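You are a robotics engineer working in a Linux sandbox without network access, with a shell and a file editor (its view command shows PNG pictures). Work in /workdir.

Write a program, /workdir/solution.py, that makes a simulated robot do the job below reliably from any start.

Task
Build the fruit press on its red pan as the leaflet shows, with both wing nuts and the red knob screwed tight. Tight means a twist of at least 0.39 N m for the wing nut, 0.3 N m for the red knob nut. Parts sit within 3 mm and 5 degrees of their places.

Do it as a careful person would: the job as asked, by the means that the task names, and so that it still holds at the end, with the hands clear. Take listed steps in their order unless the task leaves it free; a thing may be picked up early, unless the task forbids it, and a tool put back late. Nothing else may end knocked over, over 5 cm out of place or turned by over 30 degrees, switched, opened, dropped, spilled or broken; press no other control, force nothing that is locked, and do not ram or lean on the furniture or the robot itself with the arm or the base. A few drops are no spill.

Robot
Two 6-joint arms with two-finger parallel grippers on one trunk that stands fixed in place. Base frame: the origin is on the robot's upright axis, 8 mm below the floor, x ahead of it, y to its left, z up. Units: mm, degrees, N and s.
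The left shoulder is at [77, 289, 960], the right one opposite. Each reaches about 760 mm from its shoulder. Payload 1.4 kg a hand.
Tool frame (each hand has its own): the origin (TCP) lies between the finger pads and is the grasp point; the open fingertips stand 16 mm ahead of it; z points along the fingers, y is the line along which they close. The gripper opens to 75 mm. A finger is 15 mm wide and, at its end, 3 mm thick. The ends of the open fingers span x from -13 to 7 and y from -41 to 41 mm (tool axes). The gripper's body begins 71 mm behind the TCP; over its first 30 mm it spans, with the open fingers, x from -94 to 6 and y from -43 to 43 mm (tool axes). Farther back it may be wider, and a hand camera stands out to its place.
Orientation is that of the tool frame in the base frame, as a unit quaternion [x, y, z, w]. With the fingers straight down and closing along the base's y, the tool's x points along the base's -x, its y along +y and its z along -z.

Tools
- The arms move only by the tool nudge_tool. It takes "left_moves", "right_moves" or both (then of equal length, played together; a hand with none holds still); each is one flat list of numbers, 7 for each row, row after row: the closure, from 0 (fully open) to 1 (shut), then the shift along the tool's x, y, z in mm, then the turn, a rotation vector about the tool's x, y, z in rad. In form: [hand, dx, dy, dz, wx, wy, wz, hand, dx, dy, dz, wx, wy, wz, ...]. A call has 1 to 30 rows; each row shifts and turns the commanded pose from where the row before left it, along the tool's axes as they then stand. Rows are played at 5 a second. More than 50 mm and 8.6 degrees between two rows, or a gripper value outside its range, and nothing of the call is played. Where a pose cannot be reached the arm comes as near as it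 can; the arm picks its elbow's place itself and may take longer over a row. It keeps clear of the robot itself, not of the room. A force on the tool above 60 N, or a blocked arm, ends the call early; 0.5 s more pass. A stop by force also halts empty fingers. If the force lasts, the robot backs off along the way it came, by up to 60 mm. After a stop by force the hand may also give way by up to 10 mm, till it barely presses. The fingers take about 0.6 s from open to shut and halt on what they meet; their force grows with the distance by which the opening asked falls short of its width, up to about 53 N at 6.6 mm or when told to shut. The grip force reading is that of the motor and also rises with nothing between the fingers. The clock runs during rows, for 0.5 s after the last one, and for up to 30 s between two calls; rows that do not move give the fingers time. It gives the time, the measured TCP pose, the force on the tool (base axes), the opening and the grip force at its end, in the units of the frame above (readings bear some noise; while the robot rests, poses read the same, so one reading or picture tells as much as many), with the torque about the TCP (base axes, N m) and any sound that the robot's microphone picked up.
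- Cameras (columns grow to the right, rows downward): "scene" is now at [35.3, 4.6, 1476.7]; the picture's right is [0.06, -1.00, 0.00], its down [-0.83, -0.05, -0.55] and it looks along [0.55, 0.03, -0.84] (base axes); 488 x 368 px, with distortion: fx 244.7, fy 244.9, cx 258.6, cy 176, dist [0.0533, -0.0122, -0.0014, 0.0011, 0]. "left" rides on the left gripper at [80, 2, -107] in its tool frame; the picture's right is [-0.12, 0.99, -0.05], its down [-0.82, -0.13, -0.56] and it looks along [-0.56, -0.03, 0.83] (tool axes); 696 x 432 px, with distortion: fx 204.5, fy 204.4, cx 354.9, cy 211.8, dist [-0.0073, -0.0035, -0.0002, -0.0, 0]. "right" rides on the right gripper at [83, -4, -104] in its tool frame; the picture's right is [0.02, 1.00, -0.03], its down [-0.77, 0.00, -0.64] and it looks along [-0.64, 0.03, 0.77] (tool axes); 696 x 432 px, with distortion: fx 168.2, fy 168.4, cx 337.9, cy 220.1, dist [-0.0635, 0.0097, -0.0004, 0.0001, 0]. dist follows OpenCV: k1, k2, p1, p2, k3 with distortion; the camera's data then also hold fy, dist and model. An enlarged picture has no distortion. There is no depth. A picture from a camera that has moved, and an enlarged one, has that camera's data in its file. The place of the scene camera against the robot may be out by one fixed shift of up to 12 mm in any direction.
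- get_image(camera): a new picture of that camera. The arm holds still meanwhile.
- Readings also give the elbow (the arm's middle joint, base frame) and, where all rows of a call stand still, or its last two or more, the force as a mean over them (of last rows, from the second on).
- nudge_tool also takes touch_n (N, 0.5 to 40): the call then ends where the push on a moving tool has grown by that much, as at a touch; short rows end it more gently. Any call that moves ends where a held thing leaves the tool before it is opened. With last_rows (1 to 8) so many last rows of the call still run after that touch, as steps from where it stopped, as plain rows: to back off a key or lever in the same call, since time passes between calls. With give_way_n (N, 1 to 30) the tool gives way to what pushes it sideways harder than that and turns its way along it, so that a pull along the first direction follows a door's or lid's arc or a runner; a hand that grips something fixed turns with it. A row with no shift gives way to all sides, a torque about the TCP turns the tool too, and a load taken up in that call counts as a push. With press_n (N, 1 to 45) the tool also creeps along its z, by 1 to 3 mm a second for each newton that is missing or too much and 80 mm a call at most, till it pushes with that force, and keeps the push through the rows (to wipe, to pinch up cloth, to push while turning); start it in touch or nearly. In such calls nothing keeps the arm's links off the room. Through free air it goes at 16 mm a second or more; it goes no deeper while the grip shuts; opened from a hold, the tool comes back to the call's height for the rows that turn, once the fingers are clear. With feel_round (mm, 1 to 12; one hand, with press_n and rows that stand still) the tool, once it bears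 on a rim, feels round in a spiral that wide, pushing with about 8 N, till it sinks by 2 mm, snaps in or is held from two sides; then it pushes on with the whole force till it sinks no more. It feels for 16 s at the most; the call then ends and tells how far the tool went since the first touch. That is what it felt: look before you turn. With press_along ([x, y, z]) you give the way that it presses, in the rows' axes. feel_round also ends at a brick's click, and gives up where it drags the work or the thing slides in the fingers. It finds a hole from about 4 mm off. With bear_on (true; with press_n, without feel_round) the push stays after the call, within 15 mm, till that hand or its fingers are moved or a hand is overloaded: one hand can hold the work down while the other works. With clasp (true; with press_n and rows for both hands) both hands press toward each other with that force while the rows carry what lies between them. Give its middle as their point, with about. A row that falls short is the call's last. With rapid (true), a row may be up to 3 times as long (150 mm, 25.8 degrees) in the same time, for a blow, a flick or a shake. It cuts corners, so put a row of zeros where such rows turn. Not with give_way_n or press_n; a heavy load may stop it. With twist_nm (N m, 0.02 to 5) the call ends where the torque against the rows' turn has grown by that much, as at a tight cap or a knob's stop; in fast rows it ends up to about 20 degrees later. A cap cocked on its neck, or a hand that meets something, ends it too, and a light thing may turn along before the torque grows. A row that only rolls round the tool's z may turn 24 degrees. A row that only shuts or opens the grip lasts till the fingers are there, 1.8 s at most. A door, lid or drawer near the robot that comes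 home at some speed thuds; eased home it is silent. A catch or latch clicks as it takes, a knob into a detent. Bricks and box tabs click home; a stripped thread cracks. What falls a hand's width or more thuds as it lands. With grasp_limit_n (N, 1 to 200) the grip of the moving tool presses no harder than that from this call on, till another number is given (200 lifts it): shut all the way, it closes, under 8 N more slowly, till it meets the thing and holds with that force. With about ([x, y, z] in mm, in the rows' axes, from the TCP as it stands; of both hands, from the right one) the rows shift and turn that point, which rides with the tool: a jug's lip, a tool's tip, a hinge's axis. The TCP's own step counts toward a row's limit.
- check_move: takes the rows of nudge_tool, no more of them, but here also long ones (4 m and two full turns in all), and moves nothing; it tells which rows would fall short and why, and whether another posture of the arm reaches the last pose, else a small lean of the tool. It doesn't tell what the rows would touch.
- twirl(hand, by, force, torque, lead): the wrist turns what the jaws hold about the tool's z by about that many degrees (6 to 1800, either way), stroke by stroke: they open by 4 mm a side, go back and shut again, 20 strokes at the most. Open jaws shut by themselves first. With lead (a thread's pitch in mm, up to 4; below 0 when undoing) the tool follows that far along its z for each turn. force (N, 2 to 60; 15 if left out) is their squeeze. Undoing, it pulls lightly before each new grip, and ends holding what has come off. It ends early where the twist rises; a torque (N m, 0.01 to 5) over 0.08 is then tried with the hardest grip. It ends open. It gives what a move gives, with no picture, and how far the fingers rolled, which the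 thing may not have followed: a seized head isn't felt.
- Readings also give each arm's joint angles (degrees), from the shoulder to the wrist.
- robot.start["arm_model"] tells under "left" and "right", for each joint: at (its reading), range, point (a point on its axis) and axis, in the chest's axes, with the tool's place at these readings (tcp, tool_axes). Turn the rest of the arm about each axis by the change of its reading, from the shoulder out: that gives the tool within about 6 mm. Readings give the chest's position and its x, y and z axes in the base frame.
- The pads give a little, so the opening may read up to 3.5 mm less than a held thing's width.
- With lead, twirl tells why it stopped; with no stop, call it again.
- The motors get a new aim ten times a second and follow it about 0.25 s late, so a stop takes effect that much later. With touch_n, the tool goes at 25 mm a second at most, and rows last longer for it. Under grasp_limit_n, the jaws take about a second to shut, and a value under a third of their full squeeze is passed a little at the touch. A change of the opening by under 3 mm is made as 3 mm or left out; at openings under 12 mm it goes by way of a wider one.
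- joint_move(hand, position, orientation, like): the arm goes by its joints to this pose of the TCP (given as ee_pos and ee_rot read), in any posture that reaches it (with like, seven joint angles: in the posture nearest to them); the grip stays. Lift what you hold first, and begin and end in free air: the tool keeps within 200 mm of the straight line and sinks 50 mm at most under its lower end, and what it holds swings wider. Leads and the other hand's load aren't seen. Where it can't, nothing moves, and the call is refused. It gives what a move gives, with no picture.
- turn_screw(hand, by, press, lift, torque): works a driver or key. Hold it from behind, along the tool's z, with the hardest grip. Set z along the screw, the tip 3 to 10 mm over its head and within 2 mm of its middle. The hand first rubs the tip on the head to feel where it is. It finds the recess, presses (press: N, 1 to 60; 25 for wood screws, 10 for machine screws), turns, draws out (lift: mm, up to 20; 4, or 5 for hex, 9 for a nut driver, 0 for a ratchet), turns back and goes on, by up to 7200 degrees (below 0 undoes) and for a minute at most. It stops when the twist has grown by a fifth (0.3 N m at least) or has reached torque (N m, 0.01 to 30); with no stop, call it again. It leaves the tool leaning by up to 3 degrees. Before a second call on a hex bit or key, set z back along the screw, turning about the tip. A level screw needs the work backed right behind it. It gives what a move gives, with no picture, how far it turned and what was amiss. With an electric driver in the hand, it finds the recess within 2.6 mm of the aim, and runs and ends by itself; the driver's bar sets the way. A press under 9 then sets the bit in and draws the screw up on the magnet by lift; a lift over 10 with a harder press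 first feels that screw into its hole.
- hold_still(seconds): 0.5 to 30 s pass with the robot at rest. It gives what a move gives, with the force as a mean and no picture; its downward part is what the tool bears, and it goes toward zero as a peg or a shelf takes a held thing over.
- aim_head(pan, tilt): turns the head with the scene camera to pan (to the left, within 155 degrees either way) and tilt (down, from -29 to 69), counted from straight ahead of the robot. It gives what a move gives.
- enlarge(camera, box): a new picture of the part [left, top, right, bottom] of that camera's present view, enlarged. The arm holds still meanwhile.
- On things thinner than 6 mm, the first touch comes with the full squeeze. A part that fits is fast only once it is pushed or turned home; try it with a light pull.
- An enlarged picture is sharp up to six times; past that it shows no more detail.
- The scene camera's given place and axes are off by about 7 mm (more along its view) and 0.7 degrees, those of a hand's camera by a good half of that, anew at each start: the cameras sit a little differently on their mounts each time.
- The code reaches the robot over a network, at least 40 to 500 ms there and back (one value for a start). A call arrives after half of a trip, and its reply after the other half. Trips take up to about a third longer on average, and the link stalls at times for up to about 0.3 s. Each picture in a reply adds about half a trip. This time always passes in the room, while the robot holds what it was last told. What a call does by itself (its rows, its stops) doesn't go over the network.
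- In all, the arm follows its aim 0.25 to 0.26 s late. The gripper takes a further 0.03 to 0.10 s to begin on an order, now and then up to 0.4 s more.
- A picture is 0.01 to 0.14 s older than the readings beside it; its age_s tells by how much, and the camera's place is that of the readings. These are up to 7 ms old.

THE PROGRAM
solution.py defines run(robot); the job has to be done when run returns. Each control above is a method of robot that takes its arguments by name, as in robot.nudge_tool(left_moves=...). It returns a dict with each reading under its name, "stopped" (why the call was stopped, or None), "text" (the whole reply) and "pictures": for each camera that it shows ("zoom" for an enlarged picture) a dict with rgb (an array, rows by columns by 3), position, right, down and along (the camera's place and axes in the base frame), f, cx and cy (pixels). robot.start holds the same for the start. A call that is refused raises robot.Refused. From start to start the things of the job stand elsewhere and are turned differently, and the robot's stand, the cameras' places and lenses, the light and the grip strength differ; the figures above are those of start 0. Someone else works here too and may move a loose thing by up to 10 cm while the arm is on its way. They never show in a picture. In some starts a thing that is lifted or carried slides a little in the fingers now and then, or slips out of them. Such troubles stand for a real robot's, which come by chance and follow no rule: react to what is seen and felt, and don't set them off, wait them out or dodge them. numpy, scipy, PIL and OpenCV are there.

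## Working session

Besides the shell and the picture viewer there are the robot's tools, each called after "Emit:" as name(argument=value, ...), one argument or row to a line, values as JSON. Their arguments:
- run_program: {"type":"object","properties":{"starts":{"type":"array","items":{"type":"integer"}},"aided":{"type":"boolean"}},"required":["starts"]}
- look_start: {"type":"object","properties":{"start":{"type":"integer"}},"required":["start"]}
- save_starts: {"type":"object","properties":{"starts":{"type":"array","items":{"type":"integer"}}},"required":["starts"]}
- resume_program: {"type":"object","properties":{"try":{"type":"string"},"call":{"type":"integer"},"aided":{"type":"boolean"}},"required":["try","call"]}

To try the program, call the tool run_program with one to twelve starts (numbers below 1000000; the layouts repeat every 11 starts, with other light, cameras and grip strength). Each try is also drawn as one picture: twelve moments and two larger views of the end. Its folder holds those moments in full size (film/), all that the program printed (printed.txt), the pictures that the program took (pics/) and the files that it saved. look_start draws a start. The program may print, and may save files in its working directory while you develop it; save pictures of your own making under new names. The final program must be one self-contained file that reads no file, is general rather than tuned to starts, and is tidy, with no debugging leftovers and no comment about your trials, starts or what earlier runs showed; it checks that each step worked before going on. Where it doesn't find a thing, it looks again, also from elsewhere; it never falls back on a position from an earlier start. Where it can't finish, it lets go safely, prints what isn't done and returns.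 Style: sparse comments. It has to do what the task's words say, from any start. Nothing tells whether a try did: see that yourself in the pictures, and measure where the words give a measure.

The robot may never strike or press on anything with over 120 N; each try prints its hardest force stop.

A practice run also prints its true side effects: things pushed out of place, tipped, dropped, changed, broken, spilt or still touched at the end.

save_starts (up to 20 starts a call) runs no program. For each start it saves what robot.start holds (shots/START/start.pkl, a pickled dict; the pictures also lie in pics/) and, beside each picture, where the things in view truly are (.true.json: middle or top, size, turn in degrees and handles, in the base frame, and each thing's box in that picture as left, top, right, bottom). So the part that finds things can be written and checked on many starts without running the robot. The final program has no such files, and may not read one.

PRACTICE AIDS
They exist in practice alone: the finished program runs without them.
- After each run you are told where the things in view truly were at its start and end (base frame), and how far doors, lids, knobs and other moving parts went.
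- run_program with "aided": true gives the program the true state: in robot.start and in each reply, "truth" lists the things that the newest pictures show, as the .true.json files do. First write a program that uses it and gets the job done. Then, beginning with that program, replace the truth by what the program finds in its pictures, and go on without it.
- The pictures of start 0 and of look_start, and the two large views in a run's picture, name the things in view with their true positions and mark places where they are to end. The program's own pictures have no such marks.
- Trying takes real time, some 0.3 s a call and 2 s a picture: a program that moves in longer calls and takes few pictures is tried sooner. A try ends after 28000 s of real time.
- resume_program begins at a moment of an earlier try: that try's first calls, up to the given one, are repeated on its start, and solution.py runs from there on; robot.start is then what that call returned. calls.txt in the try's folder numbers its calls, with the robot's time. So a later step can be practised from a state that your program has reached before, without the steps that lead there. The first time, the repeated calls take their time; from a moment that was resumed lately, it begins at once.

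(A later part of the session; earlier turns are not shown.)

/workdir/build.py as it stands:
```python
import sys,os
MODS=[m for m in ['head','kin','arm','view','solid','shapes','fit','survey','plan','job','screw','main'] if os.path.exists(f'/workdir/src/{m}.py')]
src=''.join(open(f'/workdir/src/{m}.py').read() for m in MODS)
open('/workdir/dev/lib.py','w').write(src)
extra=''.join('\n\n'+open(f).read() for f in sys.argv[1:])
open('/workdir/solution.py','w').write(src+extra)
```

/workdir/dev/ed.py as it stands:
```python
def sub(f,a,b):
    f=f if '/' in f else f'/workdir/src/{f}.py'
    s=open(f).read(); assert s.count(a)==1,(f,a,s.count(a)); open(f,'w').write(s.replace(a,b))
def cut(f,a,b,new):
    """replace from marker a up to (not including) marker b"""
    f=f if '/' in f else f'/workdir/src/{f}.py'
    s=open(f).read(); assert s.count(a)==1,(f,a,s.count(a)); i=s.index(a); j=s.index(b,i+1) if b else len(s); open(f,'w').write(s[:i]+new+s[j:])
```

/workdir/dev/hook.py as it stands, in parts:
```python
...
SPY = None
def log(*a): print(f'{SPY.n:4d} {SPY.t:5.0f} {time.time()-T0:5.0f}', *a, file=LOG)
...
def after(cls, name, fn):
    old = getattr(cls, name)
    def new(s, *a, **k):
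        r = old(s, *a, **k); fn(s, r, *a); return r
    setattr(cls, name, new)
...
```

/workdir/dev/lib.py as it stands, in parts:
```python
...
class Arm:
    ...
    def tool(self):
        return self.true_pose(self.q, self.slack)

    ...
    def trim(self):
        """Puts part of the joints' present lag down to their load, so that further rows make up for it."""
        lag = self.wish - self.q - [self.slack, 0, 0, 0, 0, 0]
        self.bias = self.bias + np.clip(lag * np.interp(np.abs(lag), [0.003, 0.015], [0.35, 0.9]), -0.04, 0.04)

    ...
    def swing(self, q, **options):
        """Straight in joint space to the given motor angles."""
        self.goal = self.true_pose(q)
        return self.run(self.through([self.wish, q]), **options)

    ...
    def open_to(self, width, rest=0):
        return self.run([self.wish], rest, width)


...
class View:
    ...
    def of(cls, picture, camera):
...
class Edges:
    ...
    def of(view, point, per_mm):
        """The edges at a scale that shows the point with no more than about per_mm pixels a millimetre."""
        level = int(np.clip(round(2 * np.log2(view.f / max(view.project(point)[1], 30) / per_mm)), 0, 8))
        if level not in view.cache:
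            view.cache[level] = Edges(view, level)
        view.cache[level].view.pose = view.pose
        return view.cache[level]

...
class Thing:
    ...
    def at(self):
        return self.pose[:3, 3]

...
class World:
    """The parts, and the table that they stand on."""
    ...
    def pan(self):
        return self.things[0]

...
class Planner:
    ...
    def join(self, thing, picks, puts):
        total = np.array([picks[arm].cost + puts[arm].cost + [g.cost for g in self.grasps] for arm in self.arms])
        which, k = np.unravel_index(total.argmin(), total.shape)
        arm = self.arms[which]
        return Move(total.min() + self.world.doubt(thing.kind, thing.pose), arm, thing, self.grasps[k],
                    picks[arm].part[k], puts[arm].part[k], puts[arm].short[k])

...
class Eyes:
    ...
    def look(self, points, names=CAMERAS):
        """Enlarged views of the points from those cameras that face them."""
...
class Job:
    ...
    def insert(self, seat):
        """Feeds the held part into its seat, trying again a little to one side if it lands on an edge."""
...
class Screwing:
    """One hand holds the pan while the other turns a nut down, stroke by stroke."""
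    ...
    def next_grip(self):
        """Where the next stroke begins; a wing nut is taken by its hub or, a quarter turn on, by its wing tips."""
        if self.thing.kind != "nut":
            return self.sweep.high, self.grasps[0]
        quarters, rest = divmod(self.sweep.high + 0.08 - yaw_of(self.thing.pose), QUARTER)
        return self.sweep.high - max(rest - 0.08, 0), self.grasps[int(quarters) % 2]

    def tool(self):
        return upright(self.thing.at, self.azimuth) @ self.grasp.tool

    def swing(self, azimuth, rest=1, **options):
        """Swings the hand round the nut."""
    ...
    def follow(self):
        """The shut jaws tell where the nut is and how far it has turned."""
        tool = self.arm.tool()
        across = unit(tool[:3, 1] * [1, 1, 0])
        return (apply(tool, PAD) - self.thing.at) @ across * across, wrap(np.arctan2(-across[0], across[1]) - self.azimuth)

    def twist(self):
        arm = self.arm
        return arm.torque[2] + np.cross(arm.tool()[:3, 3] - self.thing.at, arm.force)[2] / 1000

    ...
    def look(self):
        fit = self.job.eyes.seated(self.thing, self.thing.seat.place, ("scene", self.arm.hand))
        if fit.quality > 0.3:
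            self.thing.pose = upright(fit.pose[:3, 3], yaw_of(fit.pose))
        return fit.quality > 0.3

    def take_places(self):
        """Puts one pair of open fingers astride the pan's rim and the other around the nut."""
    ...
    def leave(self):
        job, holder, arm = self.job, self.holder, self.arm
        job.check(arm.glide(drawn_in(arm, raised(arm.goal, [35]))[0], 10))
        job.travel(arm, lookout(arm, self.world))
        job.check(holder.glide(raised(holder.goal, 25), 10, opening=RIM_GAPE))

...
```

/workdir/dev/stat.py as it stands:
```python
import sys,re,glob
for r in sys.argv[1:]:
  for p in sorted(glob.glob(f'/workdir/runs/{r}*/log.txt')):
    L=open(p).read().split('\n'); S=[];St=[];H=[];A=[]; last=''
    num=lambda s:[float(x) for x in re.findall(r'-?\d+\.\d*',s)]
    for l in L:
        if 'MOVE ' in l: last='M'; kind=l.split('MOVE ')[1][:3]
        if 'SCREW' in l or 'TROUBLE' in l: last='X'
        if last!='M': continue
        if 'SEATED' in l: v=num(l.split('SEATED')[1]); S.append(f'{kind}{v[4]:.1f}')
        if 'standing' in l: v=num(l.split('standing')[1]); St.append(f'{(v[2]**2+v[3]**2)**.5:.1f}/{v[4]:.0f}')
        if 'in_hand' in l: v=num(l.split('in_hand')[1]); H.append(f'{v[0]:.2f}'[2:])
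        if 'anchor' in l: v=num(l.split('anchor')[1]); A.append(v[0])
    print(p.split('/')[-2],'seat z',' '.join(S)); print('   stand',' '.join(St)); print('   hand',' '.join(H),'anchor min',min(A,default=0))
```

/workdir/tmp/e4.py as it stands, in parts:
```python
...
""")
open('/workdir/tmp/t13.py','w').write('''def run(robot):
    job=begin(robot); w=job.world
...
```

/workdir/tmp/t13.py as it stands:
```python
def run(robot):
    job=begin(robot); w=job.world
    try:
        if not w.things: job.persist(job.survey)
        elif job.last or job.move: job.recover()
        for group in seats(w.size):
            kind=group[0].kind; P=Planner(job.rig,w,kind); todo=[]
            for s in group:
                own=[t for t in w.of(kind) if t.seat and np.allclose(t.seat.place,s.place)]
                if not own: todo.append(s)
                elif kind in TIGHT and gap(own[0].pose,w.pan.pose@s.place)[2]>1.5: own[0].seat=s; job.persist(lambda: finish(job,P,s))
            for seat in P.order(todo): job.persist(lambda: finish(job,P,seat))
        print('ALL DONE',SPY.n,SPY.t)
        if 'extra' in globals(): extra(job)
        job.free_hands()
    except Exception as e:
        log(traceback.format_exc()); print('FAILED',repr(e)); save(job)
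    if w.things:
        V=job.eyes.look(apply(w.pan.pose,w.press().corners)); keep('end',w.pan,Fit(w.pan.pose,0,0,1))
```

View /workdir/tmp/a.png

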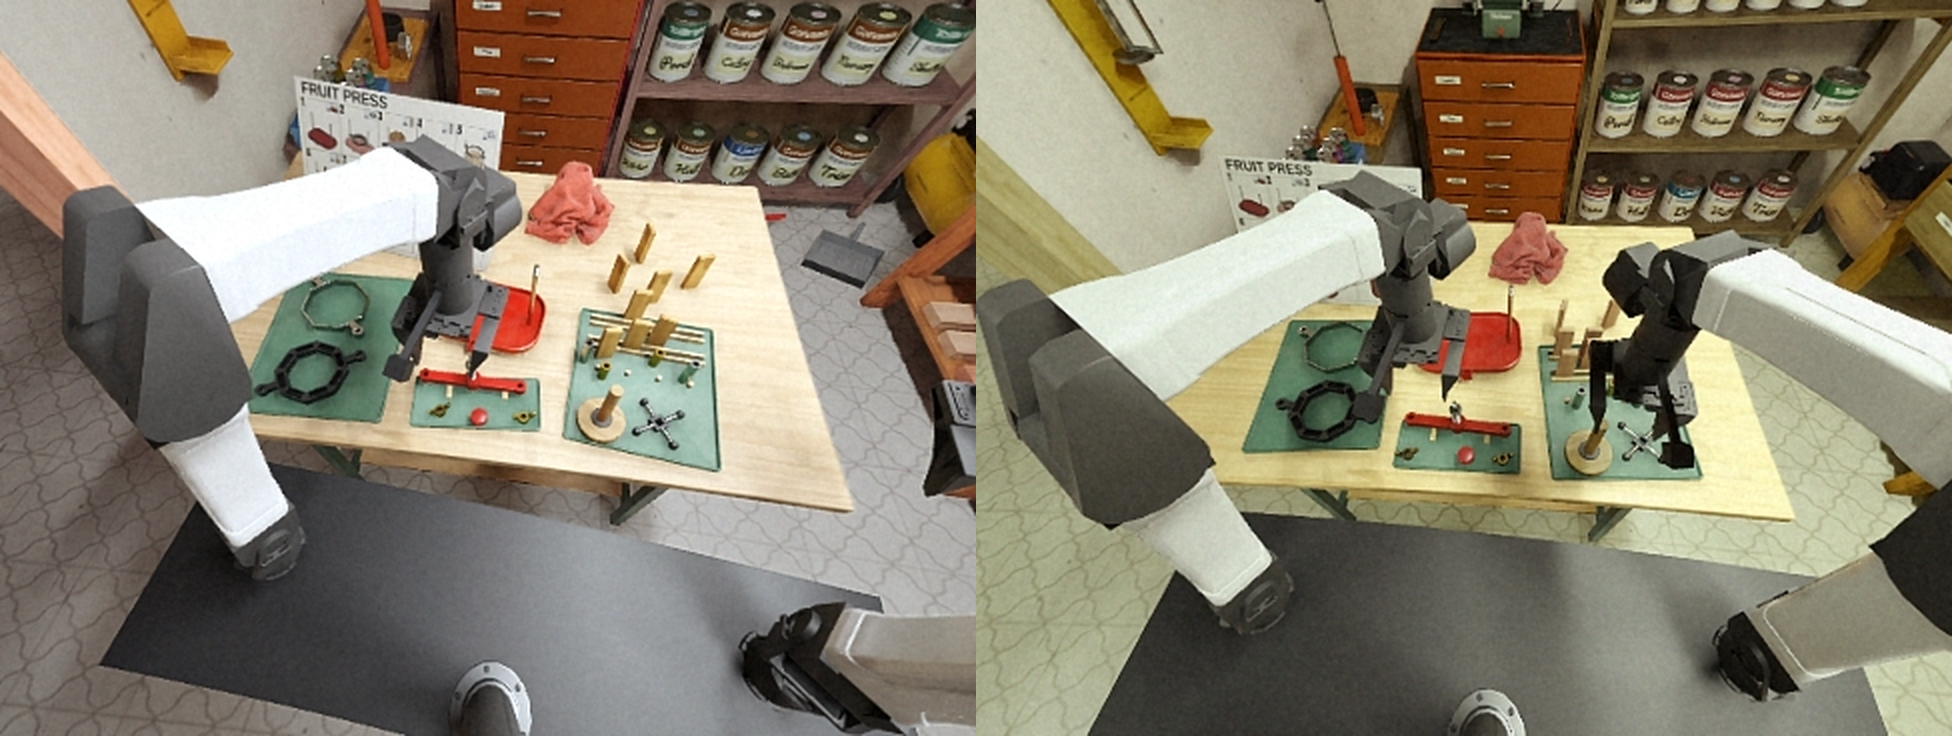

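```bash
cd /workdir && (python3 dev/tsurvey.py 029_start19 029_start14 0 1 2 > tmp/ts1.txt 2>&1 & python3 dev/tsurvey.py 029_start16 029_start17 9 10 7 > tmp/ts2.txt 2>&1; wait; cat tmp/ts1.txt tmp/ts2.txt)
```

```text
pan (574+112j) 029_start19 21 size 1.047 table err -2.4 xy [1.8 9. ] 0.49 nut 0.50 stave 0.52 handle 81s
pan (559+142j) 029_start14 21 size 1.069 table err 6.8 xy [ 1. 10.] 0.48 nut 0.49 handle 0.51 nut 80s
pan (570+83j) 0 21 size 0.997 table err -1.4 xy [0.7 9.2] 0.53 long sleeve 0.55 handle 0.55 nut 66s
pan (388-153j) 1 21 size 1.034 table err -0.5 xy [1.5 8.5] 0.38 handle 0.48 nut 0.49 nut 79s
pan (496-108j) 2 21 size 1.012 table err -1.7 xy [1.4 9.3] 0.52 handle 0.54 nut 0.55 nut 69s
pan (516-160j) 029_start16 21 size 1.050 table err 0.6 xy [1.2 8.9] 0.49 handle 0.50 nut 0.52 long sleeve 86s
pan (425-86j) 029_start17 21 size 1.049 table err 0.7 xy [ 1.6 11.1] 0.45 handle 0.49 nut 0.51 beam 93s
pan (483+151j) 9 21 size 0.994 table err 1.2 xy [0.8 8.6] 0.55 handle 0.55 long sleeve 0.56 nut 65s
pan (553+130j) 10 21 size 1.003 table err 1.1 xy [0.8 8.4] 0.52 handle 0.52 nut 0.54 hoop 66s
pan (550+119j) 7 21 size 1.013 table err 2.5 xy [0.7 9.5] 0.50 long sleeve 0.51 stave 0.52 handle 68s
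```

```bash
cd /workdir && cat > tmp/x1.py <<'E'
def probe(job,t,top):
    S=Screwing(job,t); S.take_places(); S.holder.open_to(0,1)
    for k in range(2):
        start,S.grasp=S.next_grip(); S.swing(start,opening=S.gape); S.arm.trim(); S.arm.open_to(0,2); out=[]
        while S.azimuth>S.sweep.low-0.1 and S.twist()<top:
            S.swing(S.azimuth-0.09,3); out.append('%.0f:%.2f'%(np.degrees(start-S.azimuth-S.follow()[1]),S.twist()))
        done=S.twist()>=top
        S.azimuth+=S.follow()[1]; S.arm.goal=S.arm.tool(); S.swing(S.azimuth); out.append('rest %.0f:%.2f'%(np.degrees(start-S.azimuth-S.follow()[1]),S.twist()))
        print(t.kind,S.arm.width,' '.join(out)); log('PROBE',t.kind,S.arm.width,' '.join(out)); S.arm.open_to(S.gape,1); S.look()
        if done: break
    S.leave()
def extra(job,kind):
    w=job.world
    if w.pan.at[1]<0 or w.pan.at[0]<520:
        if kind=='nut':
            for t in sorted(w.of('nut'),key=lambda t:ORDER.index(t)): probe(job,t,0.55)
        if kind=='knob': probe(job,w.of('knob')[0],1.2)
ORDER=[]
after(Screwing,'run',lambda s,r:ORDER.append(s.thing))
E
python3 - <<'E'
import sys; sys.path.insert(0,'/workdir/dev')
from ed import *
sub('/workdir/tmp/t13.py',"""        print('ALL DONE',SPY.n,SPY.t)
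        if 'extra' in globals(): extra(job)
""","""            if 'extra' in globals(): extra(job,kind)
        print('ALL DONE',SPY.n,SPY.t)
""")
E
python3 build.py dev/hook.py tmp/x1.py tmp/t13.py; python3 -c "import solution"
```

```text
(no output)
```

Emit:
run_program(
  starts=[11,12,20,21],
  aided=true,
)

```text
start 11: the program ran to its end; ended at 1511 s after 854 calls; force stops 0; side effects: fp pan is still touched; fp nut is still touched; picture: runs/031_start11/film.png
truly, at the start (base frame, mm): press pan middle [570.0, 83.0, 839.0], turned -96.0 degrees; foot ring middle [574.0, 381.0, 762.0], turned -129.0 degrees; oak stave middle [499.0, -147.0, 800.0], turned -137.0 degrees; oak stave middle [573.0, -178.0, 800.0], turned -81.0 degrees; oak stave middle [472.0, -121.0, 800.0], turned 86.0 degrees; oak stave middle [688.0, -291.0, 795.0], turned 127.0 degrees; oak stave middle [663.0, -112.0, 795.0], turned 3.0 degrees; oak stave middle [727.0, -131.0, 795.0], turned -101.0 degrees; oak stave middle [772.0, -175.0, 795.0], turned 62.0 degrees; oak stave middle [678.0, -192.0, 795.0], turned 173.0 degrees; long sleeve middle [522.0, -255.0, 783.0], turned 155.0 degrees; short sleeve middle [468.0, -259.0, 774.0], turned -105.0 degrees; long sleeve middle [487.0, -203.0, 783.0], turned -140.0 degrees; short sleeve middle [477.0, -321.0, 774.0], turned -8.0 degrees; top hoop middle [414.0, 365.0, 762.0], turned -92.0 degrees; press plate middle [408.0, -158.0, 815.0], turned 114.0 degrees
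truly, at the end (base frame, mm): press pan middle [570.0, 80.0, 839.0], turned -96.0 degrees; foot ring middle [578.0, 79.0, 773.0], turned -96.0 degrees; oak stave middle [611.0, 37.0, 815.0], turned -141.0 degrees; oak stave middle [619.0, 111.0, 815.0], turned -51.0 degrees; oak stave middle [631.0, 73.0, 815.0], turned 83.0 degrees; oak stave middle [527.0, 84.0, 815.0], turned 84.0 degrees; oak stave middle [573.0, 27.0, 815.0], turned -6.0 degrees; oak stave middle [546.0, 119.0, 815.0], turned 39.0 degrees; oak stave middle [537.0, 46.0, 815.0], turned -51.0 degrees; oak stave middle [584.0, 131.0, 815.0], turned 174.0 degrees; long sleeve middle [588.0, 166.0, 807.0], turned -85.0 degrees; short sleeve middle [569.0, -9.0, 874.0], turned -110.0 degrees; long sleeve middle [570.0, -10.0, 806.0], turned -63.0 degrees; short sleeve middle [588.0, 166.0, 875.0], turned -177.0 degrees; top hoop middle [579.0, 79.0, 845.0], turned -96.0 degrees; press plate middle [579.0, 80.0, 827.0], turned 172.0 degrees
121 the fingers have met something
148 the fingers have met something
684 the arm was stopped (stopped in row 6 (right hand): the held thing lef
724 the arm was stopped (stopped in row 4 (right hand): the held thing lef
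766 the arm was stopped (stopped in row 4 (right hand): the held thing lef
810 the arm was stopped (stopped in row 5 (right hand): the held thing lef
851 the arm was stopped (stopped in row 3 (right hand): the held thing lef
FAILED RuntimeError('too many troubles')

start 12: the program ran to its end; ended at 1254 s after 701 calls; force stops 0; side effects: none; picture: runs/031_start12/film.png
truly, at the start (base frame, mm): press pan middle [388.0, -153.0, 843.0], turned -96.0 degrees; foot ring middle [273.0, 156.0, 763.0], turned 109.0 degrees; oak stave middle [315.0, -414.0, 802.0], turned 111.0 degrees; oak stave middle [347.0, -454.0, 802.0], turned 88.0 degrees; oak stave middle [375.0, -408.0, 802.0], turned -84.0 degrees; oak stave middle [473.0, -420.0, 797.0], turned 176.0 degrees; oak stave middle [505.0, -385.0, 797.0], turned -22.0 degrees; oak stave middle [489.0, -494.0, 797.0], turned -38.0 degrees; oak stave middle [561.0, -546.0, 797.0], turned 179.0 degrees; oak stave middle [399.0, -572.0, 802.0], turned 88.0 degrees; long sleeve middle [268.0, -537.0, 785.0], turned -71.0 degrees; short sleeve middle [273.0, -384.0, 776.0], turned 15.0 degrees; long sleeve middle [270.0, -469.0, 785.0], turned -151.0 degrees; short sleeve middle [283.0, -568.0, 776.0], turned -139.0 degrees; top hoop middle [433.0, 137.0, 763.0], turned -67.0 degrees; press plate middle [207.0, -411.0, 818.0], turned 163.0 degrees
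truly, at the end (base frame, mm): press pan middle [388.0, -153.0, 843.0], turned -96.0 degrees; foot ring middle [397.0, -154.0, 775.0], turned 84.0 degrees; oak stave middle [451.0, -160.0, 819.0], turned -96.0 degrees; oak stave middle [431.0, -196.0, 819.0], turned -141.0 degrees; oak stave middle [343.0, -148.0, 819.0], turned 84.0 degrees; oak stave middle [392.0, -208.0, 819.0], turned -6.0 degrees; oak stave middle [403.0, -100.0, 819.0], turned -6.0 degrees; oak stave middle [355.0, -188.0, 819.0], turned -51.0 degrees; oak stave middle [363.0, -111.0, 819.0], turned -141.0 degrees; oak stave middle [440.0, -120.0, 819.0], turned 129.0 degrees; long sleeve middle [406.0, -62.0, 809.0], turned 139.0 degrees; short sleeve middle [406.0, -62.0, 880.0], turned -29.0 degrees; long sleeve middle [387.0, -245.0, 810.0], turned 99.0 degrees; short sleeve middle [387.0, -246.0, 880.0], turned -144.0 degrees; top hoop middle [396.0, -154.0, 850.0], turned -96.0 degrees; press plate middle [398.0, -153.0, 831.0], turned 126.0 degrees
460 the fingers have met something
514 the arm fell short
624 no arm can bring a nut to its place
644 no arm can bring a nut to its place
662 no arm can bring a nut to its place
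680 no arm can bring a nut to its place
698 no arm can bring a nut to its place
FAILED RuntimeError('too many troubles')

start 20: the program ran to its end; ended at 1891 s after 932 calls; force stops 0; side effects: fp pan is still touched; fp nut is still touched; picture: runs/031_start20/film.png
truly, at the start (base frame, mm): press pan middle [483.0, 151.0, 839.0], turned -87.0 degrees; foot ring middle [305.0, 425.0, 762.0], turned 98.0 degrees; oak stave middle [508.0, -241.0, 800.0], turned 72.0 degrees; oak stave middle [420.0, -255.0, 800.0], turned 10.0 degrees; oak stave middle [504.0, -174.0, 800.0], turned -66.0 degrees; oak stave middle [482.0, -278.0, 800.0], turned 93.0 degrees; oak stave middle [623.0, -73.0, 795.0], turned -163.0 degrees; oak stave middle [618.0, -262.0, 795.0], turned 84.0 degrees; oak stave middle [721.0, -65.0, 795.0], turned -24.0 degrees; oak stave middle [516.0, -300.0, 800.0], turned -82.0 degrees; long sleeve middle [445.0, -195.0, 784.0], turned -141.0 degrees; short sleeve middle [401.0, -103.0, 775.0], turned 126.0 degrees; long sleeve middle [409.0, -152.0, 784.0], turned 56.0 degrees; short sleeve middle [406.0, -292.0, 775.0], turned 53.0 degrees; top hoop middle [464.0, 441.0, 762.0], turned -49.0 degrees; press plate middle [314.0, -135.0, 815.0], turned -152.0 degrees
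truly, at the end (base frame, mm): press pan middle [484.0, 151.0, 839.0], turned -87.0 degrees; foot ring middle [493.0, 151.0, 774.0], turned 93.0 degrees; oak stave middle [441.0, 149.0, 816.0], turned 93.0 degrees; oak stave middle [531.0, 116.0, 816.0], turned 48.0 degrees; oak stave middle [496.0, 99.0, 816.0], turned 3.0 degrees; oak stave middle [491.0, 203.0, 816.0], turned -178.0 degrees; oak stave middle [458.0, 113.0, 816.0], turned 137.0 degrees; oak stave middle [546.0, 153.0, 816.0], turned 93.0 degrees; oak stave middle [529.0, 190.0, 816.0], turned -42.0 degrees; oak stave middle [454.0, 186.0, 816.0], turned 47.0 degrees; long sleeve middle [489.0, 239.0, 807.0], turned -109.0 degrees; short sleeve middle [497.0, 63.0, 875.0], turned 113.0 degrees; long sleeve middle [497.0, 63.0, 807.0], turned -179.0 degrees; short sleeve middle [489.0, 239.0, 875.0], turned 53.0 degrees; top hoop middle [493.0, 152.0, 846.0], turned -87.0 degrees; press plate middle [494.0, 149.0, 827.0], turned -75.0 degrees
633 the arm was stopped (stopped in row 4 (left hand): the held thing left
682 the arm was stopped (stopped in row 4 (left hand): the held thing left
731 the arm was stopped (stopped in row 4 (left hand): the held thing left
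781 the arm was stopped (stopped in row 4 (left hand): the held thing left
831 the arm was stopped (stopped in row 4 (left hand): the held thing left
880 the arm was stopped (stopped in row 3 (left hand): the held thing left
929 the arm was stopped (stopped in row 3 (left hand): the held thing left
FAILED RuntimeError('too many troubles')

start 21: the program ran to its end; ended at 1941 s after 942 calls; force stops 0; side effects: none; picture: runs/031_start21/film.png
truly, at the start (base frame, mm): press pan middle [553.0, 130.0, 840.0], turned -95.0 degrees; foot ring middle [361.0, 424.0, 763.0], turned 126.0 degrees; oak stave middle [511.0, -114.0, 801.0], turned 107.0 degrees; oak stave middle [538.0, -164.0, 801.0], turned 89.0 degrees; oak stave middle [556.0, -210.0, 801.0], turned 79.0 degrees; oak stave middle [674.0, -202.0, 796.0], turned -71.0 degrees; oak stave middle [795.0, -176.0, 796.0], turned -165.0 degrees; oak stave middle [695.0, -124.0, 796.0], turned -147.0 degrees; oak stave middle [611.0, -164.0, 801.0], turned 96.0 degrees; oak stave middle [731.0, -282.0, 796.0], turned -68.0 degrees; long sleeve middle [488.0, -264.0, 785.0], turned -58.0 degrees; short sleeve middle [466.0, -115.0, 775.0], turned 72.0 degrees; long sleeve middle [497.0, -78.0, 785.0], turned 161.0 degrees; short sleeve middle [514.0, -210.0, 775.0], turned 54.0 degrees; top hoop middle [522.0, 441.0, 763.0], turned -130.0 degrees; press plate middle [370.0, -118.0, 817.0], turned -118.0 degrees
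truly, at the end (base frame, mm): press pan middle [542.0, 128.0, 840.0], turned -102.0 degrees; foot ring middle [551.0, 126.0, 775.0], turned 78.0 degrees; oak stave middle [595.0, 154.0, 817.0], turned 123.0 degrees; oak stave middle [602.0, 116.0, 817.0], turned 78.0 degrees; oak stave middle [580.0, 82.0, 817.0], turned 33.0 degrees; oak stave middle [508.0, 98.0, 817.0], turned -57.0 degrees; oak stave middle [523.0, 171.0, 817.0], turned -148.0 degrees; oak stave middle [540.0, 75.0, 817.0], turned 168.0 degrees; oak stave middle [563.0, 178.0, 817.0], turned 168.0 degrees; oak stave middle [500.0, 138.0, 817.0], turned -100.0 degrees; long sleeve middle [533.0, 39.0, 808.0], turned -87.0 degrees; short sleeve middle [532.0, 39.0, 876.0], turned 27.0 degrees; long sleeve middle [569.0, 214.0, 808.0], turned 160.0 degrees; short sleeve middle [569.0, 213.0, 876.0], turned 48.0 degrees; top hoop middle [551.0, 127.0, 847.0], turned -102.0 degrees; press plate middle [550.0, 126.0, 829.0], turned -48.0 degrees
796 the knob is no longer where it was
ALL DONE 937 1934.8
```

```bash
cd /workdir && grep -B14 -A1 "TROUBLE" runs/031_start20/log.txt | cut -c1-250 | head -52; echo; grep -B9 -A1 "TROUBLE" runs/031_start11/log.txt | cut -c1-200 | head -48
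```

```text
 623  1336  1655     anchor q0.62 s1.0 [0.1 0.1 0. ][ 0.   0.  -0.2]
 623  1336  1656   SEATED nut q0.67 s1.1 [ 0.9  0.1 -0.6][ 0.3  0.3 47. ]
 623  1336  1656     pan [([483.0, 151.0, 839.0], -87.0)]
 624  1341  1670     swing 320 [ 0.5 -0.8  0.2][ 0.1 -0.1 -0.3] [-0.6  0.3 -0.2] tw 0.00 w 58.0 H [ 0.7 -0.2  0.1]
 626  1345  1683     swing 309 [-0.2  1.5  0.3][ 0.4 -0.3 -3.3] [-0.8 -0.2  3.1] tw 0.52 w 17.8 H [ 0.7 -0.2  0.1]
 627  1346  1689     swing 305 [-0.   1.1  0.2][ 0.2 -0.4 -3.3] [ 0.  -0.3  2.2] tw 0.50 w 18.0 H [ 0.7 -0.2  0.1]
 628  1348  1695     swing 305 [-0.   1.2  0.2][ 0.3 -0.4 -3. ] [ 0.4 -0.9 -0.1] tw 0.46 w 18.0 H [ 0.7 -0.2  0.1]
 628  1348  1695     held 4.3 [ 0.7 -0.2  0. ][-0.3 -0.1  0.1] [-0.6 -0.2  1.5]
 629  1349  1699     swing 308 [-0.4  0.5  0.2][ 0.2 -0.2 -0.3] [2.2 0.1 0. ] tw 0.03 w 18.0 H [ 0.7 -0.2  0.1]
 629  1349  1699   STROKE False [ 0.6  0.5 -0.7][ 0.  -0.  34.8]
 630  1354  1711     swing 395 [-0.6  0.3  0.4][0.3 0.1 0. ] [-0.8 -0.5 -0.9] tw -0.05 w 58.0 H [ 0.7 -0.2  0.1]
 632  1357  1723     swing 384 [0.4 1.3 0.3][ 0.2 -0.1 -0.6] [ 1.2 -0.3 -1.5] tw 0.11 w 38.9 H [ 0.7 -0.2  0.1]
 633  1359  1729   !! nudge_tool stopped in row 4 (left hand): the held thing left the tool; the commanded pose is now the measured one ['stopped in row 4 (left hand): the held thing left the tool; the commanded pose is now the measured one']
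 633  1359  1729     swing 372 [0. 0. 0.][0. 0. 0.] [-0.9 -0.5 -1.6] tw -0.02 w 8.2 H [ 0.4 -0.1  0.2]
 633  1359  1729 TROUBLE the arm was stopped (stopped in row 4 (left hand): the held thing left the tool; the commanded pose is now the measured one) ['run', 'stroke', 'tighten', 'check']
 633  1359  1729 STATE 633 to recover
--
 669  1421  1806     swing 305 [0. 0. 0.][0. 0. 0.] [ 0.6  0.  -0.8] tw -0.02 w 17.6 H [ 1.3  0.7 -0.3]
 672  1427  1825     swing 327 [ 0.  -0.2  0.6][-0.3 -0.  -2.8] [-0.4  0.3  1.8] tw 0.31 w 17.6 H [ 0.5  0.6 -0. ]
 673  1429  1835     swing 318 [0.1 0.8 0.7][-0.1  0.  -3.5] [-1.   0.7  2.1] tw 0.43 w 17.6 H [ 0.5  0.6 -0. ]
 674  1430  1843     swing 313 [0.2 0.6 0.6][ 0.3 -0.1 -3.7] [-0.4 -1.   1. ] tw 0.54 w 17.7 H [ 0.5  0.6 -0. ]
 675  1432  1851     swing 309 [0.3 0.5 0.7][ 0.1 -0.5 -4.1] [-1.1 -0.1  2.1] tw 0.57 w 17.7 H [ 0.5  0.6 -0. ]
 676  1434  1859     swing 306 [0.4 0.1 0.7][ 0.2 -0.6 -3.8] [-0.7  0.   1.6] tw 0.46 w 18.0 H [0.5 0.6 0. ]
 677  1436  1865     swing 305 [0.4 0.  0.6][ 0.1 -0.4 -4. ] [ 1.5 -0.7  2.6] tw 0.47 w 18.0 H [0.5 0.6 0. ]
 677  1436  1865     held 4.3 [0.5 0.6 0.6][ 0.  -0.1  0. ] [0.  0.9 0.8]
 678  1437  1869     swing 309 [-0.1 -0.6  0.1][ 0.  -0.2 -0.4] [ 1.2  0.3 -0.1] tw -0.07 w 18.0 H [0.5 0.6 0. ]
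 678  1437  1869   STROKE False [ 0.4  0.5 -0.5][ 0.  -0.  35.8]
 679  1441  1881     swing 395 [-0.2  0.1  1.2][ 0.2 -0.1 -0.5] [ 0.2 -0.6 -0.2] tw -0.03 w 58.0 H [0.6 0.6 0.1]
 681  1445  1893     swing 384 [0.9 0.9 1.2][ 0.2 -0.1 -0.6] [ 0.8 -0.8 -1.7] tw 0.09 w 38.7 H [0.6 0.6 0.1]
 682  1447  1901   !! nudge_tool stopped in row 4 (left hand): the held thing left the tool; the commanded pose is now the measured one ['stopped in row 4 (left hand): the held thing left the tool; the commanded pose is now the measured one']
 682  1447  1901     swing 372 [0. 0. 0.][0. 0. 0.] [-0.4 -0.2  1.7] tw 0.03 w 3.6 H [0.3 0.6 0.2]
 682  1447  1901 TROUBLE the arm was stopped (stopped in row 4 (left hand): the held thing left the tool; the commanded pose is now the measured one) ['run', 'stroke', 'tighten', 'check']
 682  1447  1901 STATE 682 to recover
--
 718  1509  1973     swing 305 [0. 0. 0.][0. 0. 0.] [ 0.9 -0.9 -0.8] tw -0.01 w 17.6 H [ 0.1 -0.  -0.1]
 721  1515  1993     swing 327 [ 0.6 -1.   0.7][-0.3 -0.3 -2.8] [-0.2  0.4  1.5] tw 0.32 w 17.6 H [0.3 0.1 0. ]
 722  1517  2002     swing 318 [ 0.5 -0.1  0.9][-0.2 -0.8 -3.2] [-1.1 -0.7  1.4] tw 0.42 w 17.6 H [0.3 0.1 0. ]
 723  1519  2009     swing 313 [0.4 0.3 0.9][-0.2 -0.6 -3.7] [-0.3 -0.6  2. ] tw 0.57 w 17.7 H [0.3 0.1 0. ]
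 724  1520  2015     swing 309 [ 0.4 -0.   0.8][ 0.1 -0.4 -3.5] [0.  1.2 3.5] tw 0.54 w 17.8 H [0.3 0.1 0. ]
 725  1522  2022     swing 306 [ 0.6 -0.2  0.8][ 0.  -0.3 -3.5] [0.1 0.7 1.9] tw 0.48 w 18.0 H [0.3 0.1 0. ]
 726  1524  2027     swing 305 [ 0.5 -0.4  1. ][ 0.1 -0.4 -3.2] [-0.2  0.4  1. ] tw 0.48 w 18.0 H [0.3 0.1 0. ]
 726  1524  2027     held 4.3 [ 0.3  0.1 -1.8][-0.3  0.2  0. ] [0.4 1.1 0.5]
 727  1525  2030     swing 308 [ 0.2 -0.9  0.3][-0.  -0.1 -0.3] [4.3 0.2 1.8] tw -0.10 w 18.0 H [0.3 0.1 0.1]
 727  1525  2030   STROKE False [ 0.3  0.2 -0.5][ 0. -0. 35.]
 728  1529  2044     swing 395 [ 0.4 -0.   0.4][ 0.3  0.  -0.1] [1.  0.8 0.7] tw -0.00 w 58.0 H [0.3 0.1 0.1]
 730  1533  2058     swing 384 [0.6 1.6 0.5][ 0.5 -0.  -0.8] [ 0.6 -0.4 -0.6] tw 0.09 w 38.9 H [0.3 0.1 0.1]
 731  1535  2065   !! nudge_tool stopped in row 4 (left hand): the held thing left the tool; the commanded pose is now the measured one ['stopped in row 4 (left hand): the held thing left the tool; the commanded pose is now the measured one']
 731  1535  2065     swing 372 [0. 0. 0.][0. 0. 0.] [ 0.4 -0.7  1.3] tw 0.04 w 3.4 H [0.2 0.  0.2]
 731  1535  2065 TROUBLE the arm was stopped (stopped in row 4 (left hand): the held thing left the tool; the commanded pose is now the measured one) ['run', 'stroke', 'tighten', 'check']
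 731  1535  2065 STATE 731 to recover
--
 770  1602  2164     swing 326 [ 0.8 -1.2  0.1][-0.3 -0.1 -2.8] [0.7 0.3 0.5] tw 0.43 w 17.6 H [0.1 0.8 0.1]

 100   195   360     in_hand q0.79 s1.9 [ 0.2 -0.5  0.4][ 0.3 -0.1 -0.2]
 103   202   365     aimed [-0.3  0.2 -1.2] [ 0.  -0.5 -0.1]
 104   204   367     sink 3.3 [-0.1  0.5 -1.2] [ 0.6  0.5 -0.4] 30.8
 105   206   368     sink -1.5 [-0.5  1.2 -1.6] [0.7 0.7 0. ] 30.8
 110   209   373     anchor q0.59 s2.1 [0.1 0.1 0. ][-0.  -0.   0.2]
 110   209   374   SEATED stave q0.71 s2.0 [-0.8 -0.8  1. ][-0.1 -0.2 -0.2]
 110   209   374 STATE 110 
 110   209   380 MOVE stave [ 458.9 -122.9  753.5] left direct cost 11.2 tilt 38 w 31.5 short 5.4
 116   225   389     standing q0.83 s1.0 [0.  0.3 0.8][-0.2 -0.1 -0.7]
 121   234   393 TROUBLE the fingers have met something ['finish', 'fill', 'pick', 'descend']
 121   234   393 STATE 121 to recover
--
 139   244   410     standing q0.68 s3.0 [-0.6  0.4  0.8][ 0.1 -0.1 -0.4]
 139   244   410     standing q0.77 s2.0 [-0.2  0.  -0. ][ 0.1 -0.2 -0. ]
 139   244   410     standing q0.78 s1.8 [-0.2  0.1  0.3][ 0. -0. -0.]
 139   244   410     standing q0.71 s2.3 [-0.2  0.1 -0.5][0.2 0.2 0. ]
 139   244   410     standing q0.64 s2.4 [-0.1  0.1  0. ][0.  0.1 0. ]
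 139   244   411     standing q0.69 s2.0 [-0.4 -0.   0.3][ 0.  -0.1  0.3]
 139   244   411 STATE 139 recovered
 139   244   417 MOVE stave [ 458.4 -122.6  754. ] left direct cost 12.9 tilt 38 w 31.5 short 5.4
 145   268   428     standing q0.72 s1.0 [0.1 0.9 0. ][-0.1 -0.1  2.9]
 148   274   430 TROUBLE the fingers have met something ['finish', 'fill', 'pick', 'descend']
 148   274   430 STATE 148 to recover
--
 676  1245  1571   STROKE False [ 0.3  0.6 -0.5][  -0.     0.  -100.6]
 677  1250  1576     swing 70 [0.5 1.1 0.3][-0.1 -0.2  0.1] [-0.7  0.7 -0.3] tw -0.03 w 57.6 H [1.5 0.5 0. ]
 678  1253  1587   !! nudge_tool stopped in row 8 (right hand): the torque grew by the amount asked; the commanded pose is now the measured one ['stopped in row 8 (right hand): the torque grew by the 
 678  1253  1587     swing -20 [0. 0. 0.][0. 0. 0.] [ 1.  -0.2 -0.5] tw 0.03 w 41.2 H [ 1.4  0.4 -0. ]
 681  1258  1604     swing 21 [0.5 0.2 0.4][ 0.  -0.  -1.4] [ 0.6 -0.3 -2.3] tw 0.24 w 41.2 H [0.1 0.4 0.1]
 682  1260  1611     swing 10 [0.3 0.2 0.8][ 0.6 -0.3 -1.8] [-0.7 -1.2 -0.8] tw 0.26 w 41.2 H [0.1 0.4 0.1]
 683  1262  1617     swing -1 [1.3 0.1 0.5][ 1.4 -0.4 -2.2] [-0.3 -1.3 -0.1] tw 0.24 w 41.2 H [0.1 0.5 0.1]
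 684  1264  1625   !! nudge_tool stopped in row 6 (right hand): the held thing left the tool; the commanded pose is now the measured one ['stopped in row 6 (right hand): the held thing left the tool; 
 684  1264  1625     swing -13 [0. 0. 0.][0. 0. 0.] [2.4 2.6 0.9] tw -0.26 w 24.8 H [-0.1  0.6  0.1]
 684  1264  1625 TROUBLE the arm was stopped (stopped in row 6 (right hand): the held thing left the tool; the commanded pose is now the measured one) ['run', 'stroke', 'tighten', 'check']
 684  1264  1625 STATE 684 to recover
--
 713  1301  1675     pan [([570.0, 82.0, 839.0], -97.0)]
 717  1311  1680     descended [-0.2 -1.1  1.6][-0.2 -0.1 -0.3] [0.4 0.6 0.6]
 718  1314  1682     swing 14 [-0.1 -0.4  0.7][ 0.5 -0.4  0.1] [ 0.5 -0.3  0. ] tw 0.00 w 58.0 H [0.7 0.3 0.1]
 719  1315  1685   !! nudge_tool stopped in row 3 (right hand): the torque grew by the amount asked; the commanded pose is now the measured one ['stopped in row 3 (right hand): the torque grew by the 
 719  1315  1685     swing -20 [0. 0. 0.][0. 0. 0.] [-0.6 -0.3  1.8] tw 0.00 w 41.2 H [0.7 0.3 0.1]
 722  1320  1699     swing 2 [1.3 0.  0.3][ 1.4 -0.5 -3.2] [ 1.2 -0.9  0. ] tw 0.36 w 41.2 H [0.  0.5 0.1]
 723  1321  1705     swing -6 [ 3.1 -0.1 -0.1][ 1.3 -0.7 -2.2] [ 0.6 -0.1  0.4] tw 0.20 w 40.8 H [0.  0.4 0.1]
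 724  1323  1711   !! nudge_tool stopped in row 4 (right hand): the held thing left the tool; the commanded pose is now the measured one ['stopped in row 4 (right hand): the held thing left the tool; 
 724  1323  1711     swing -17 [0. 0. 0.][0. 0. 0.] [-0.6  1.6  2. ] tw -0.14 w 8.4 H [-0.1  0.6  0. ]
 724  1323  1711 TROUBLE the arm was stopped (stopped in row 4 (right hand): the held thing left the tool; the commanded pose is now the measured one) ['run', 'stroke', 'tighten', 'check']
 724  1323  1711 STATE 724 to recover
--
```

```bash
cd /workdir && grep -B9 -A3 "TROUBLE" runs/031_start12/log.txt | cut -c1-330 | head -48; echo; grep -B3 -A14 "TROUBLE" runs/031_start21/log.txt | cut -c1-200 | head -48; python3 dev/stat.py 031 | cut -c1-250
```

```text
 445   815  1046     aimed [-0.8 -0.   0.5] [0.3 0.3 0.2]
 446   818  1049     sink 67.7 [-0.7  0.1  1. ] [ 0.   0.  -1.1] 17.3
 447   820  1051     sink 33.1 [ 0.   0.7 -1.1] [ 0.2 -0.2  0.3] 17.3
 448   822  1053     sink -1.5 [-0.1  0.7 -1.1] [0.4 0.4 0.4] 17.3
 453   825  1060     anchor q0.68 s1.1 [ 0.4 -0.   0.2][ 0.   0.  -0.3]
 453   825  1061   SEATED short sleeve q0.69 s2.6 [-0.7  0.5 -0.8][-0.3  0.2 -0. ]
 453   825  1061 STATE 453 
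 453   825  1061 MOVE beam [ 230.9 -129.5  757.7] right direct cost 1.1 tilt 15 w 32.5 short 0.0
 457   834  1068     standing q0.53 s1.7 [ 0.7  0.2 -1.6][0.2 0.2 0.1]
 460   842  1074 TROUBLE the fingers have met something ['finish', 'fill', 'pick', 'descend']
 460   842  1074 STATE 460 to recover
 480   849  1094     anchor q0.60 s1.6 [ 0.3 -0.3 -0.4][ 0.  -0.  -0.4]
 480   849  1095     standing q0.57 s2.2 [ 2.5  2.7 -0.1][-0.2 -0.5 -0.1]
--
 498   886  1131     in_hand q0.57 s2.6 [ 0.4  2.3 -1. ][-0.2  0.1 -0.5]
 502   896  1141     aimed [-0.4  0.5  0.6] [ 1.8  1.3 -2.2]
 503   899  1144     sink 22.7 [-0.2 -0.2  0.8] [ 0.3 -0.7 -3.2] 10.6
 504   901  1147     sink -1.5 [0.3 0.3 0.2] [-0.1 -0.1 -3.6] 10.6
 509   904  1155     anchor q0.58 s1.1 [0.3 0.1 0.2][-0.   0.  -0.2]
 509   904  1156   SEATED beam q0.63 s2.7 [-0.5  0.2 -1.6][ 0.3 -0.   0. ]
 509   904  1156 STATE 509 
 509   904  1157 MOVE nut [183.6 -58.9 748.5] left direct cost 6.4 tilt 45 w 43.5 short 0.0
 513   920  1165   !! nudge_tool None ["left hand out of reach, approached as far as the arm can: row 19 (row 19: the arm would meet the robot's body; short by 4.0 mm and 0.0 degrees)"]
 514   921  1166 TROUBLE the arm fell short ['finish', 'fill', 'pick', 'travel', 'run']
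 514   921  1166 STATE 514 to recover
 533   927  1183     anchor q0.67 s1.0 [ 0.3 -0.   0. ][ 0.  -0.  -0.3]
 533   927  1183     standing q0.67 s1.5 [ 2.1  3.2 -0.3][-0.1  0.1 -0. ]
--
 616  1180  1609     swing 283 [ 0.3 -0.9 -1.6][ 0.1 -1.3 -3.9] [-0.3 -0.4  0.3] tw 0.58 w 42.8 H [ 0.1  0.2 -0.2]
 617  1181  1614     swing 280 [ 0.2 -0.7 -1.3][ 0.4 -1.6 -4. ] [-4.4  1.3 -0.3] tw 0.74 w 42.7 H [ 0.1  0.2 -0.2]
 617  1181  1614     held 5.0 [0.1 0.2 0.5][-0.3  0.4 -0.2] [-1.8  0.9  0.9]
 618  1182  1618     swing 284 [ 0.4 -0.3 -1.8][ 0.7 -1.1 -0.3] [0.9 1.4 1.6] tw -0.03 w 42.7 H [ 0.1  0.1 -0.2]
 618  1182  1618   STROKE True [ 0.1 -0.2 -0.6][  0.   -0.  111.1]
 621  1184  1627     anchor q0.55 s0.9 [0.1 0.  0. ][ 0.  -0.  -0.3]
 621  1184  1628   SEATED nut q0.68 s0.9 [ 0.3  0.3 -0.8][ -0.3  -0.5 117.4]
 621  1184  1628     pan [([388.0, -153.0, 843.0], -96.0)]
 624  1195  1658 STATE 624 
 624  1195  1660 TROUBLE no arm can bring a nut to its place ['persist', '<lambda>', 'finish', 'fill', 'next_move']
 624  1195  1660 STATE 624 to recover
 644  1202  1682     anchor q0.56 s2.9 [ 0.4 -0.1 -0.3][ 0.  -0.  -0.4]
 644  1202  1682     standing q0.77 s1.5 [ 2.3  3.1 -0.6][-0.1  0.  -0. ]
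 644  1202  1682     standing q0.57 s1.1 [ 0.1 -0.5 -1. ][0.  0.  0.1]
 644  1202  1682     standing q0.74 s1.4 [3.  2.9 0.3][0.  0.1 1.2]
 644  1202  1682 STATE 644 recovered
 644  1202  1684 TROUBLE no arm can bring a nut to its place ['persist', '<lambda>', 'finish', 'fill', 'next_move']
 644  1202  1684 STATE 644 to recover
 662  1202  1703     anchor q0.55 s2.9 [ 0.4 -0.1 -0.3][ 0.  -0.  -0.4]
 662  1202  1703     standing q0.76 s1.5 [ 2.3  3.1 -0.6][-0.1  0.1 -0. ]

 790  1583  2260 STATE 790 
 790  1583  2260 MOVE knob [326.8  98.1 757. ] left direct cost 0.9 tilt 38 w 29.6 short 0.0
 796  1596  2268     standing q0.11 s1.7 [-3.4 -0.5 -0. ][ 0. -0.  0.]
 796  1596  2268 TROUBLE the knob is no longer where it was ['persist', '<lambda>', 'finish', 'fill', 'pick']
 796  1596  2268 STATE 796 to recover
 812  1602  2284     PRESS MOVED [552.  130.6 769.6] 80.8
 812  1602  2284     anchor q0.57 s1.1 [0. 0. 0.][-0.  0.  0.]
 812  1602  2284     standing q0.07 s3.0 [-1.   0.2 -0.3][ 0.  -0.1  0. ]
 812  1602  2284   SEEK [[326.8  98.1 757. ]]
 814  1602  2305   FOUND knob [361.9  52.9 757. ] up 1.00 least 0.42 q0.63 s3.0
 814  1602  2305 STATE 814 recovered
 814  1602  2305 MOVE knob [361.9  52.9 757. ] left direct cost 2.9 tilt 38 w 29.6 short 0.0
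 818  1634  2317     standing q0.47 s1.0 [-0.5 -0.5  0.2][ 0.1  0.2 -0. ]
 821  1640  2319     descended [-0.8  0.3 -0.2][-0.1  0.1 -0.2] [-0.4  0.1  0.4]
 822  1641  2320     gripped 29.0 [-1.1  0.7 -0.5] [0.6 0.5 0.9]
 826  1645  2327     anchor q0.50 s1.0 [ 0.7 -0.1 -0.4][ 0.  0. -0.]
 826  1645  2327     in_hand q0.48 s1.9 [-0.6 -1.5  0.7][ 0.2 -0.9 -0.1]
 829  1653  2333     aimed [ 0.1 -0.7  1.3] [-0.4  0.  -0.8]
031_start11 seat z rin-0.3 sta1.0 sta0.8 sta0.7 sta0.3 sta0.5 sta0.3 sta0.3 sta0.3 lon0.1 lon0.5 hoo-0.2 pla0.5 sho-0.9 sho-0.3 bea-1.6 nut3.2
   stand 0.1/0 0.6/0 0.3/1 0.9/0 1.5/0 1.1/2 2.6/1 2.6/0 0.5/-1 1.4/1 1.5/0 1.3/2 1.1/1 1.8/1 0.9/0 0.4/-0 0.5/-0 0.3/0 0.8/-2 0.4/-1 0.3/0 1.7/-0 0.1/0 1.5/1
   hand 64 79 64 58 73 73 70 71 49 72 72 76 62 57 58 64 76 57 48 67 58 56 anchor min 0.44
031_start12 seat z rin-0.2 sta0.5 sta0.5 sta0.6 sta0.2 sta0.4 sta0.5 sta0.4 sta0.2 lon1.4 lon0.6 hoo-0.3 pla0.6 sho-0.5 sho-0.8 bea-1.6 nut4.8
   stand 0.6/-1 0.8/-0 0.4/-1 0.1/-1 0.3/-0 0.0/-1 2.1/-2 0.8/-1 1.1/0 0.2/0 2.7/2 0.8/0 0.8/-1 1.0/-1 1.7/-2 0.7/-2 1.0/0 1.2/-1
   hand 62 71 74 67 74 75 66 68 69 68 71 69 67 63 62 72 72 72 57 68 57 57 60 anchor min 0.4
031_start20 seat z rin0.3 sta0.7 sta1.0 sta0.7 sta0.6 sta0.8 sta0.7 sta0.8 sta0.8 lon0.4 lon1.3 hoo0.0 pla0.7 sho-0.5 sho-0.2 bea-1.0 nut5.0
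   stand 0.8/-1 0.4/2 0.2/-0 0.2/1 0.9/0 0.3/0 0.6/-0 0.7/-0 1.3/2 1.7/1 1.0/1 2.4/1 0.7/-0 1.0/-1 0.5/2 0.6/-1 0.0/-0 1.5/-1 0.0/-0 0.9/1
   hand 47 51 74 60 78 74 71 78 71 72 73 78 83 63 64 63 76 82 68 59 59 anchor min 0.46
031_start21 seat z rin-0.1 sta0.4 sta0.5 sta0.4 sta0.5 sta0.5 sta0.4 sta0.4 sta2.4 lon0.2 lon0.6 hoo-0.3 pla0.6 sho-0.3 sho-0.3 bea-1.4 nut5.0 nut4.8 han-0.8 kno5.8
   stand 0.5/0 0.4/-0 1.4/-1 0.6/3 1.9/-0 1.0/1 0.1/-1 0.3/0 2.6/3 2.3/1 1.0/1 2.0/-0 1.8/1 1.7/0 1.4/-0 0.8/1 0.6/1 0.4/-0 0.9/-1 0.4/0 0.3/0 0.4/0 0.9/0 0.5/-0 3.4/-0 0.7/0
   hand 61 79 72 73 79 65 69 64 70 71 66 49 73 70 58 59 63 58 75 71 62 56 60 63 60 48 anchor min 0.35
```

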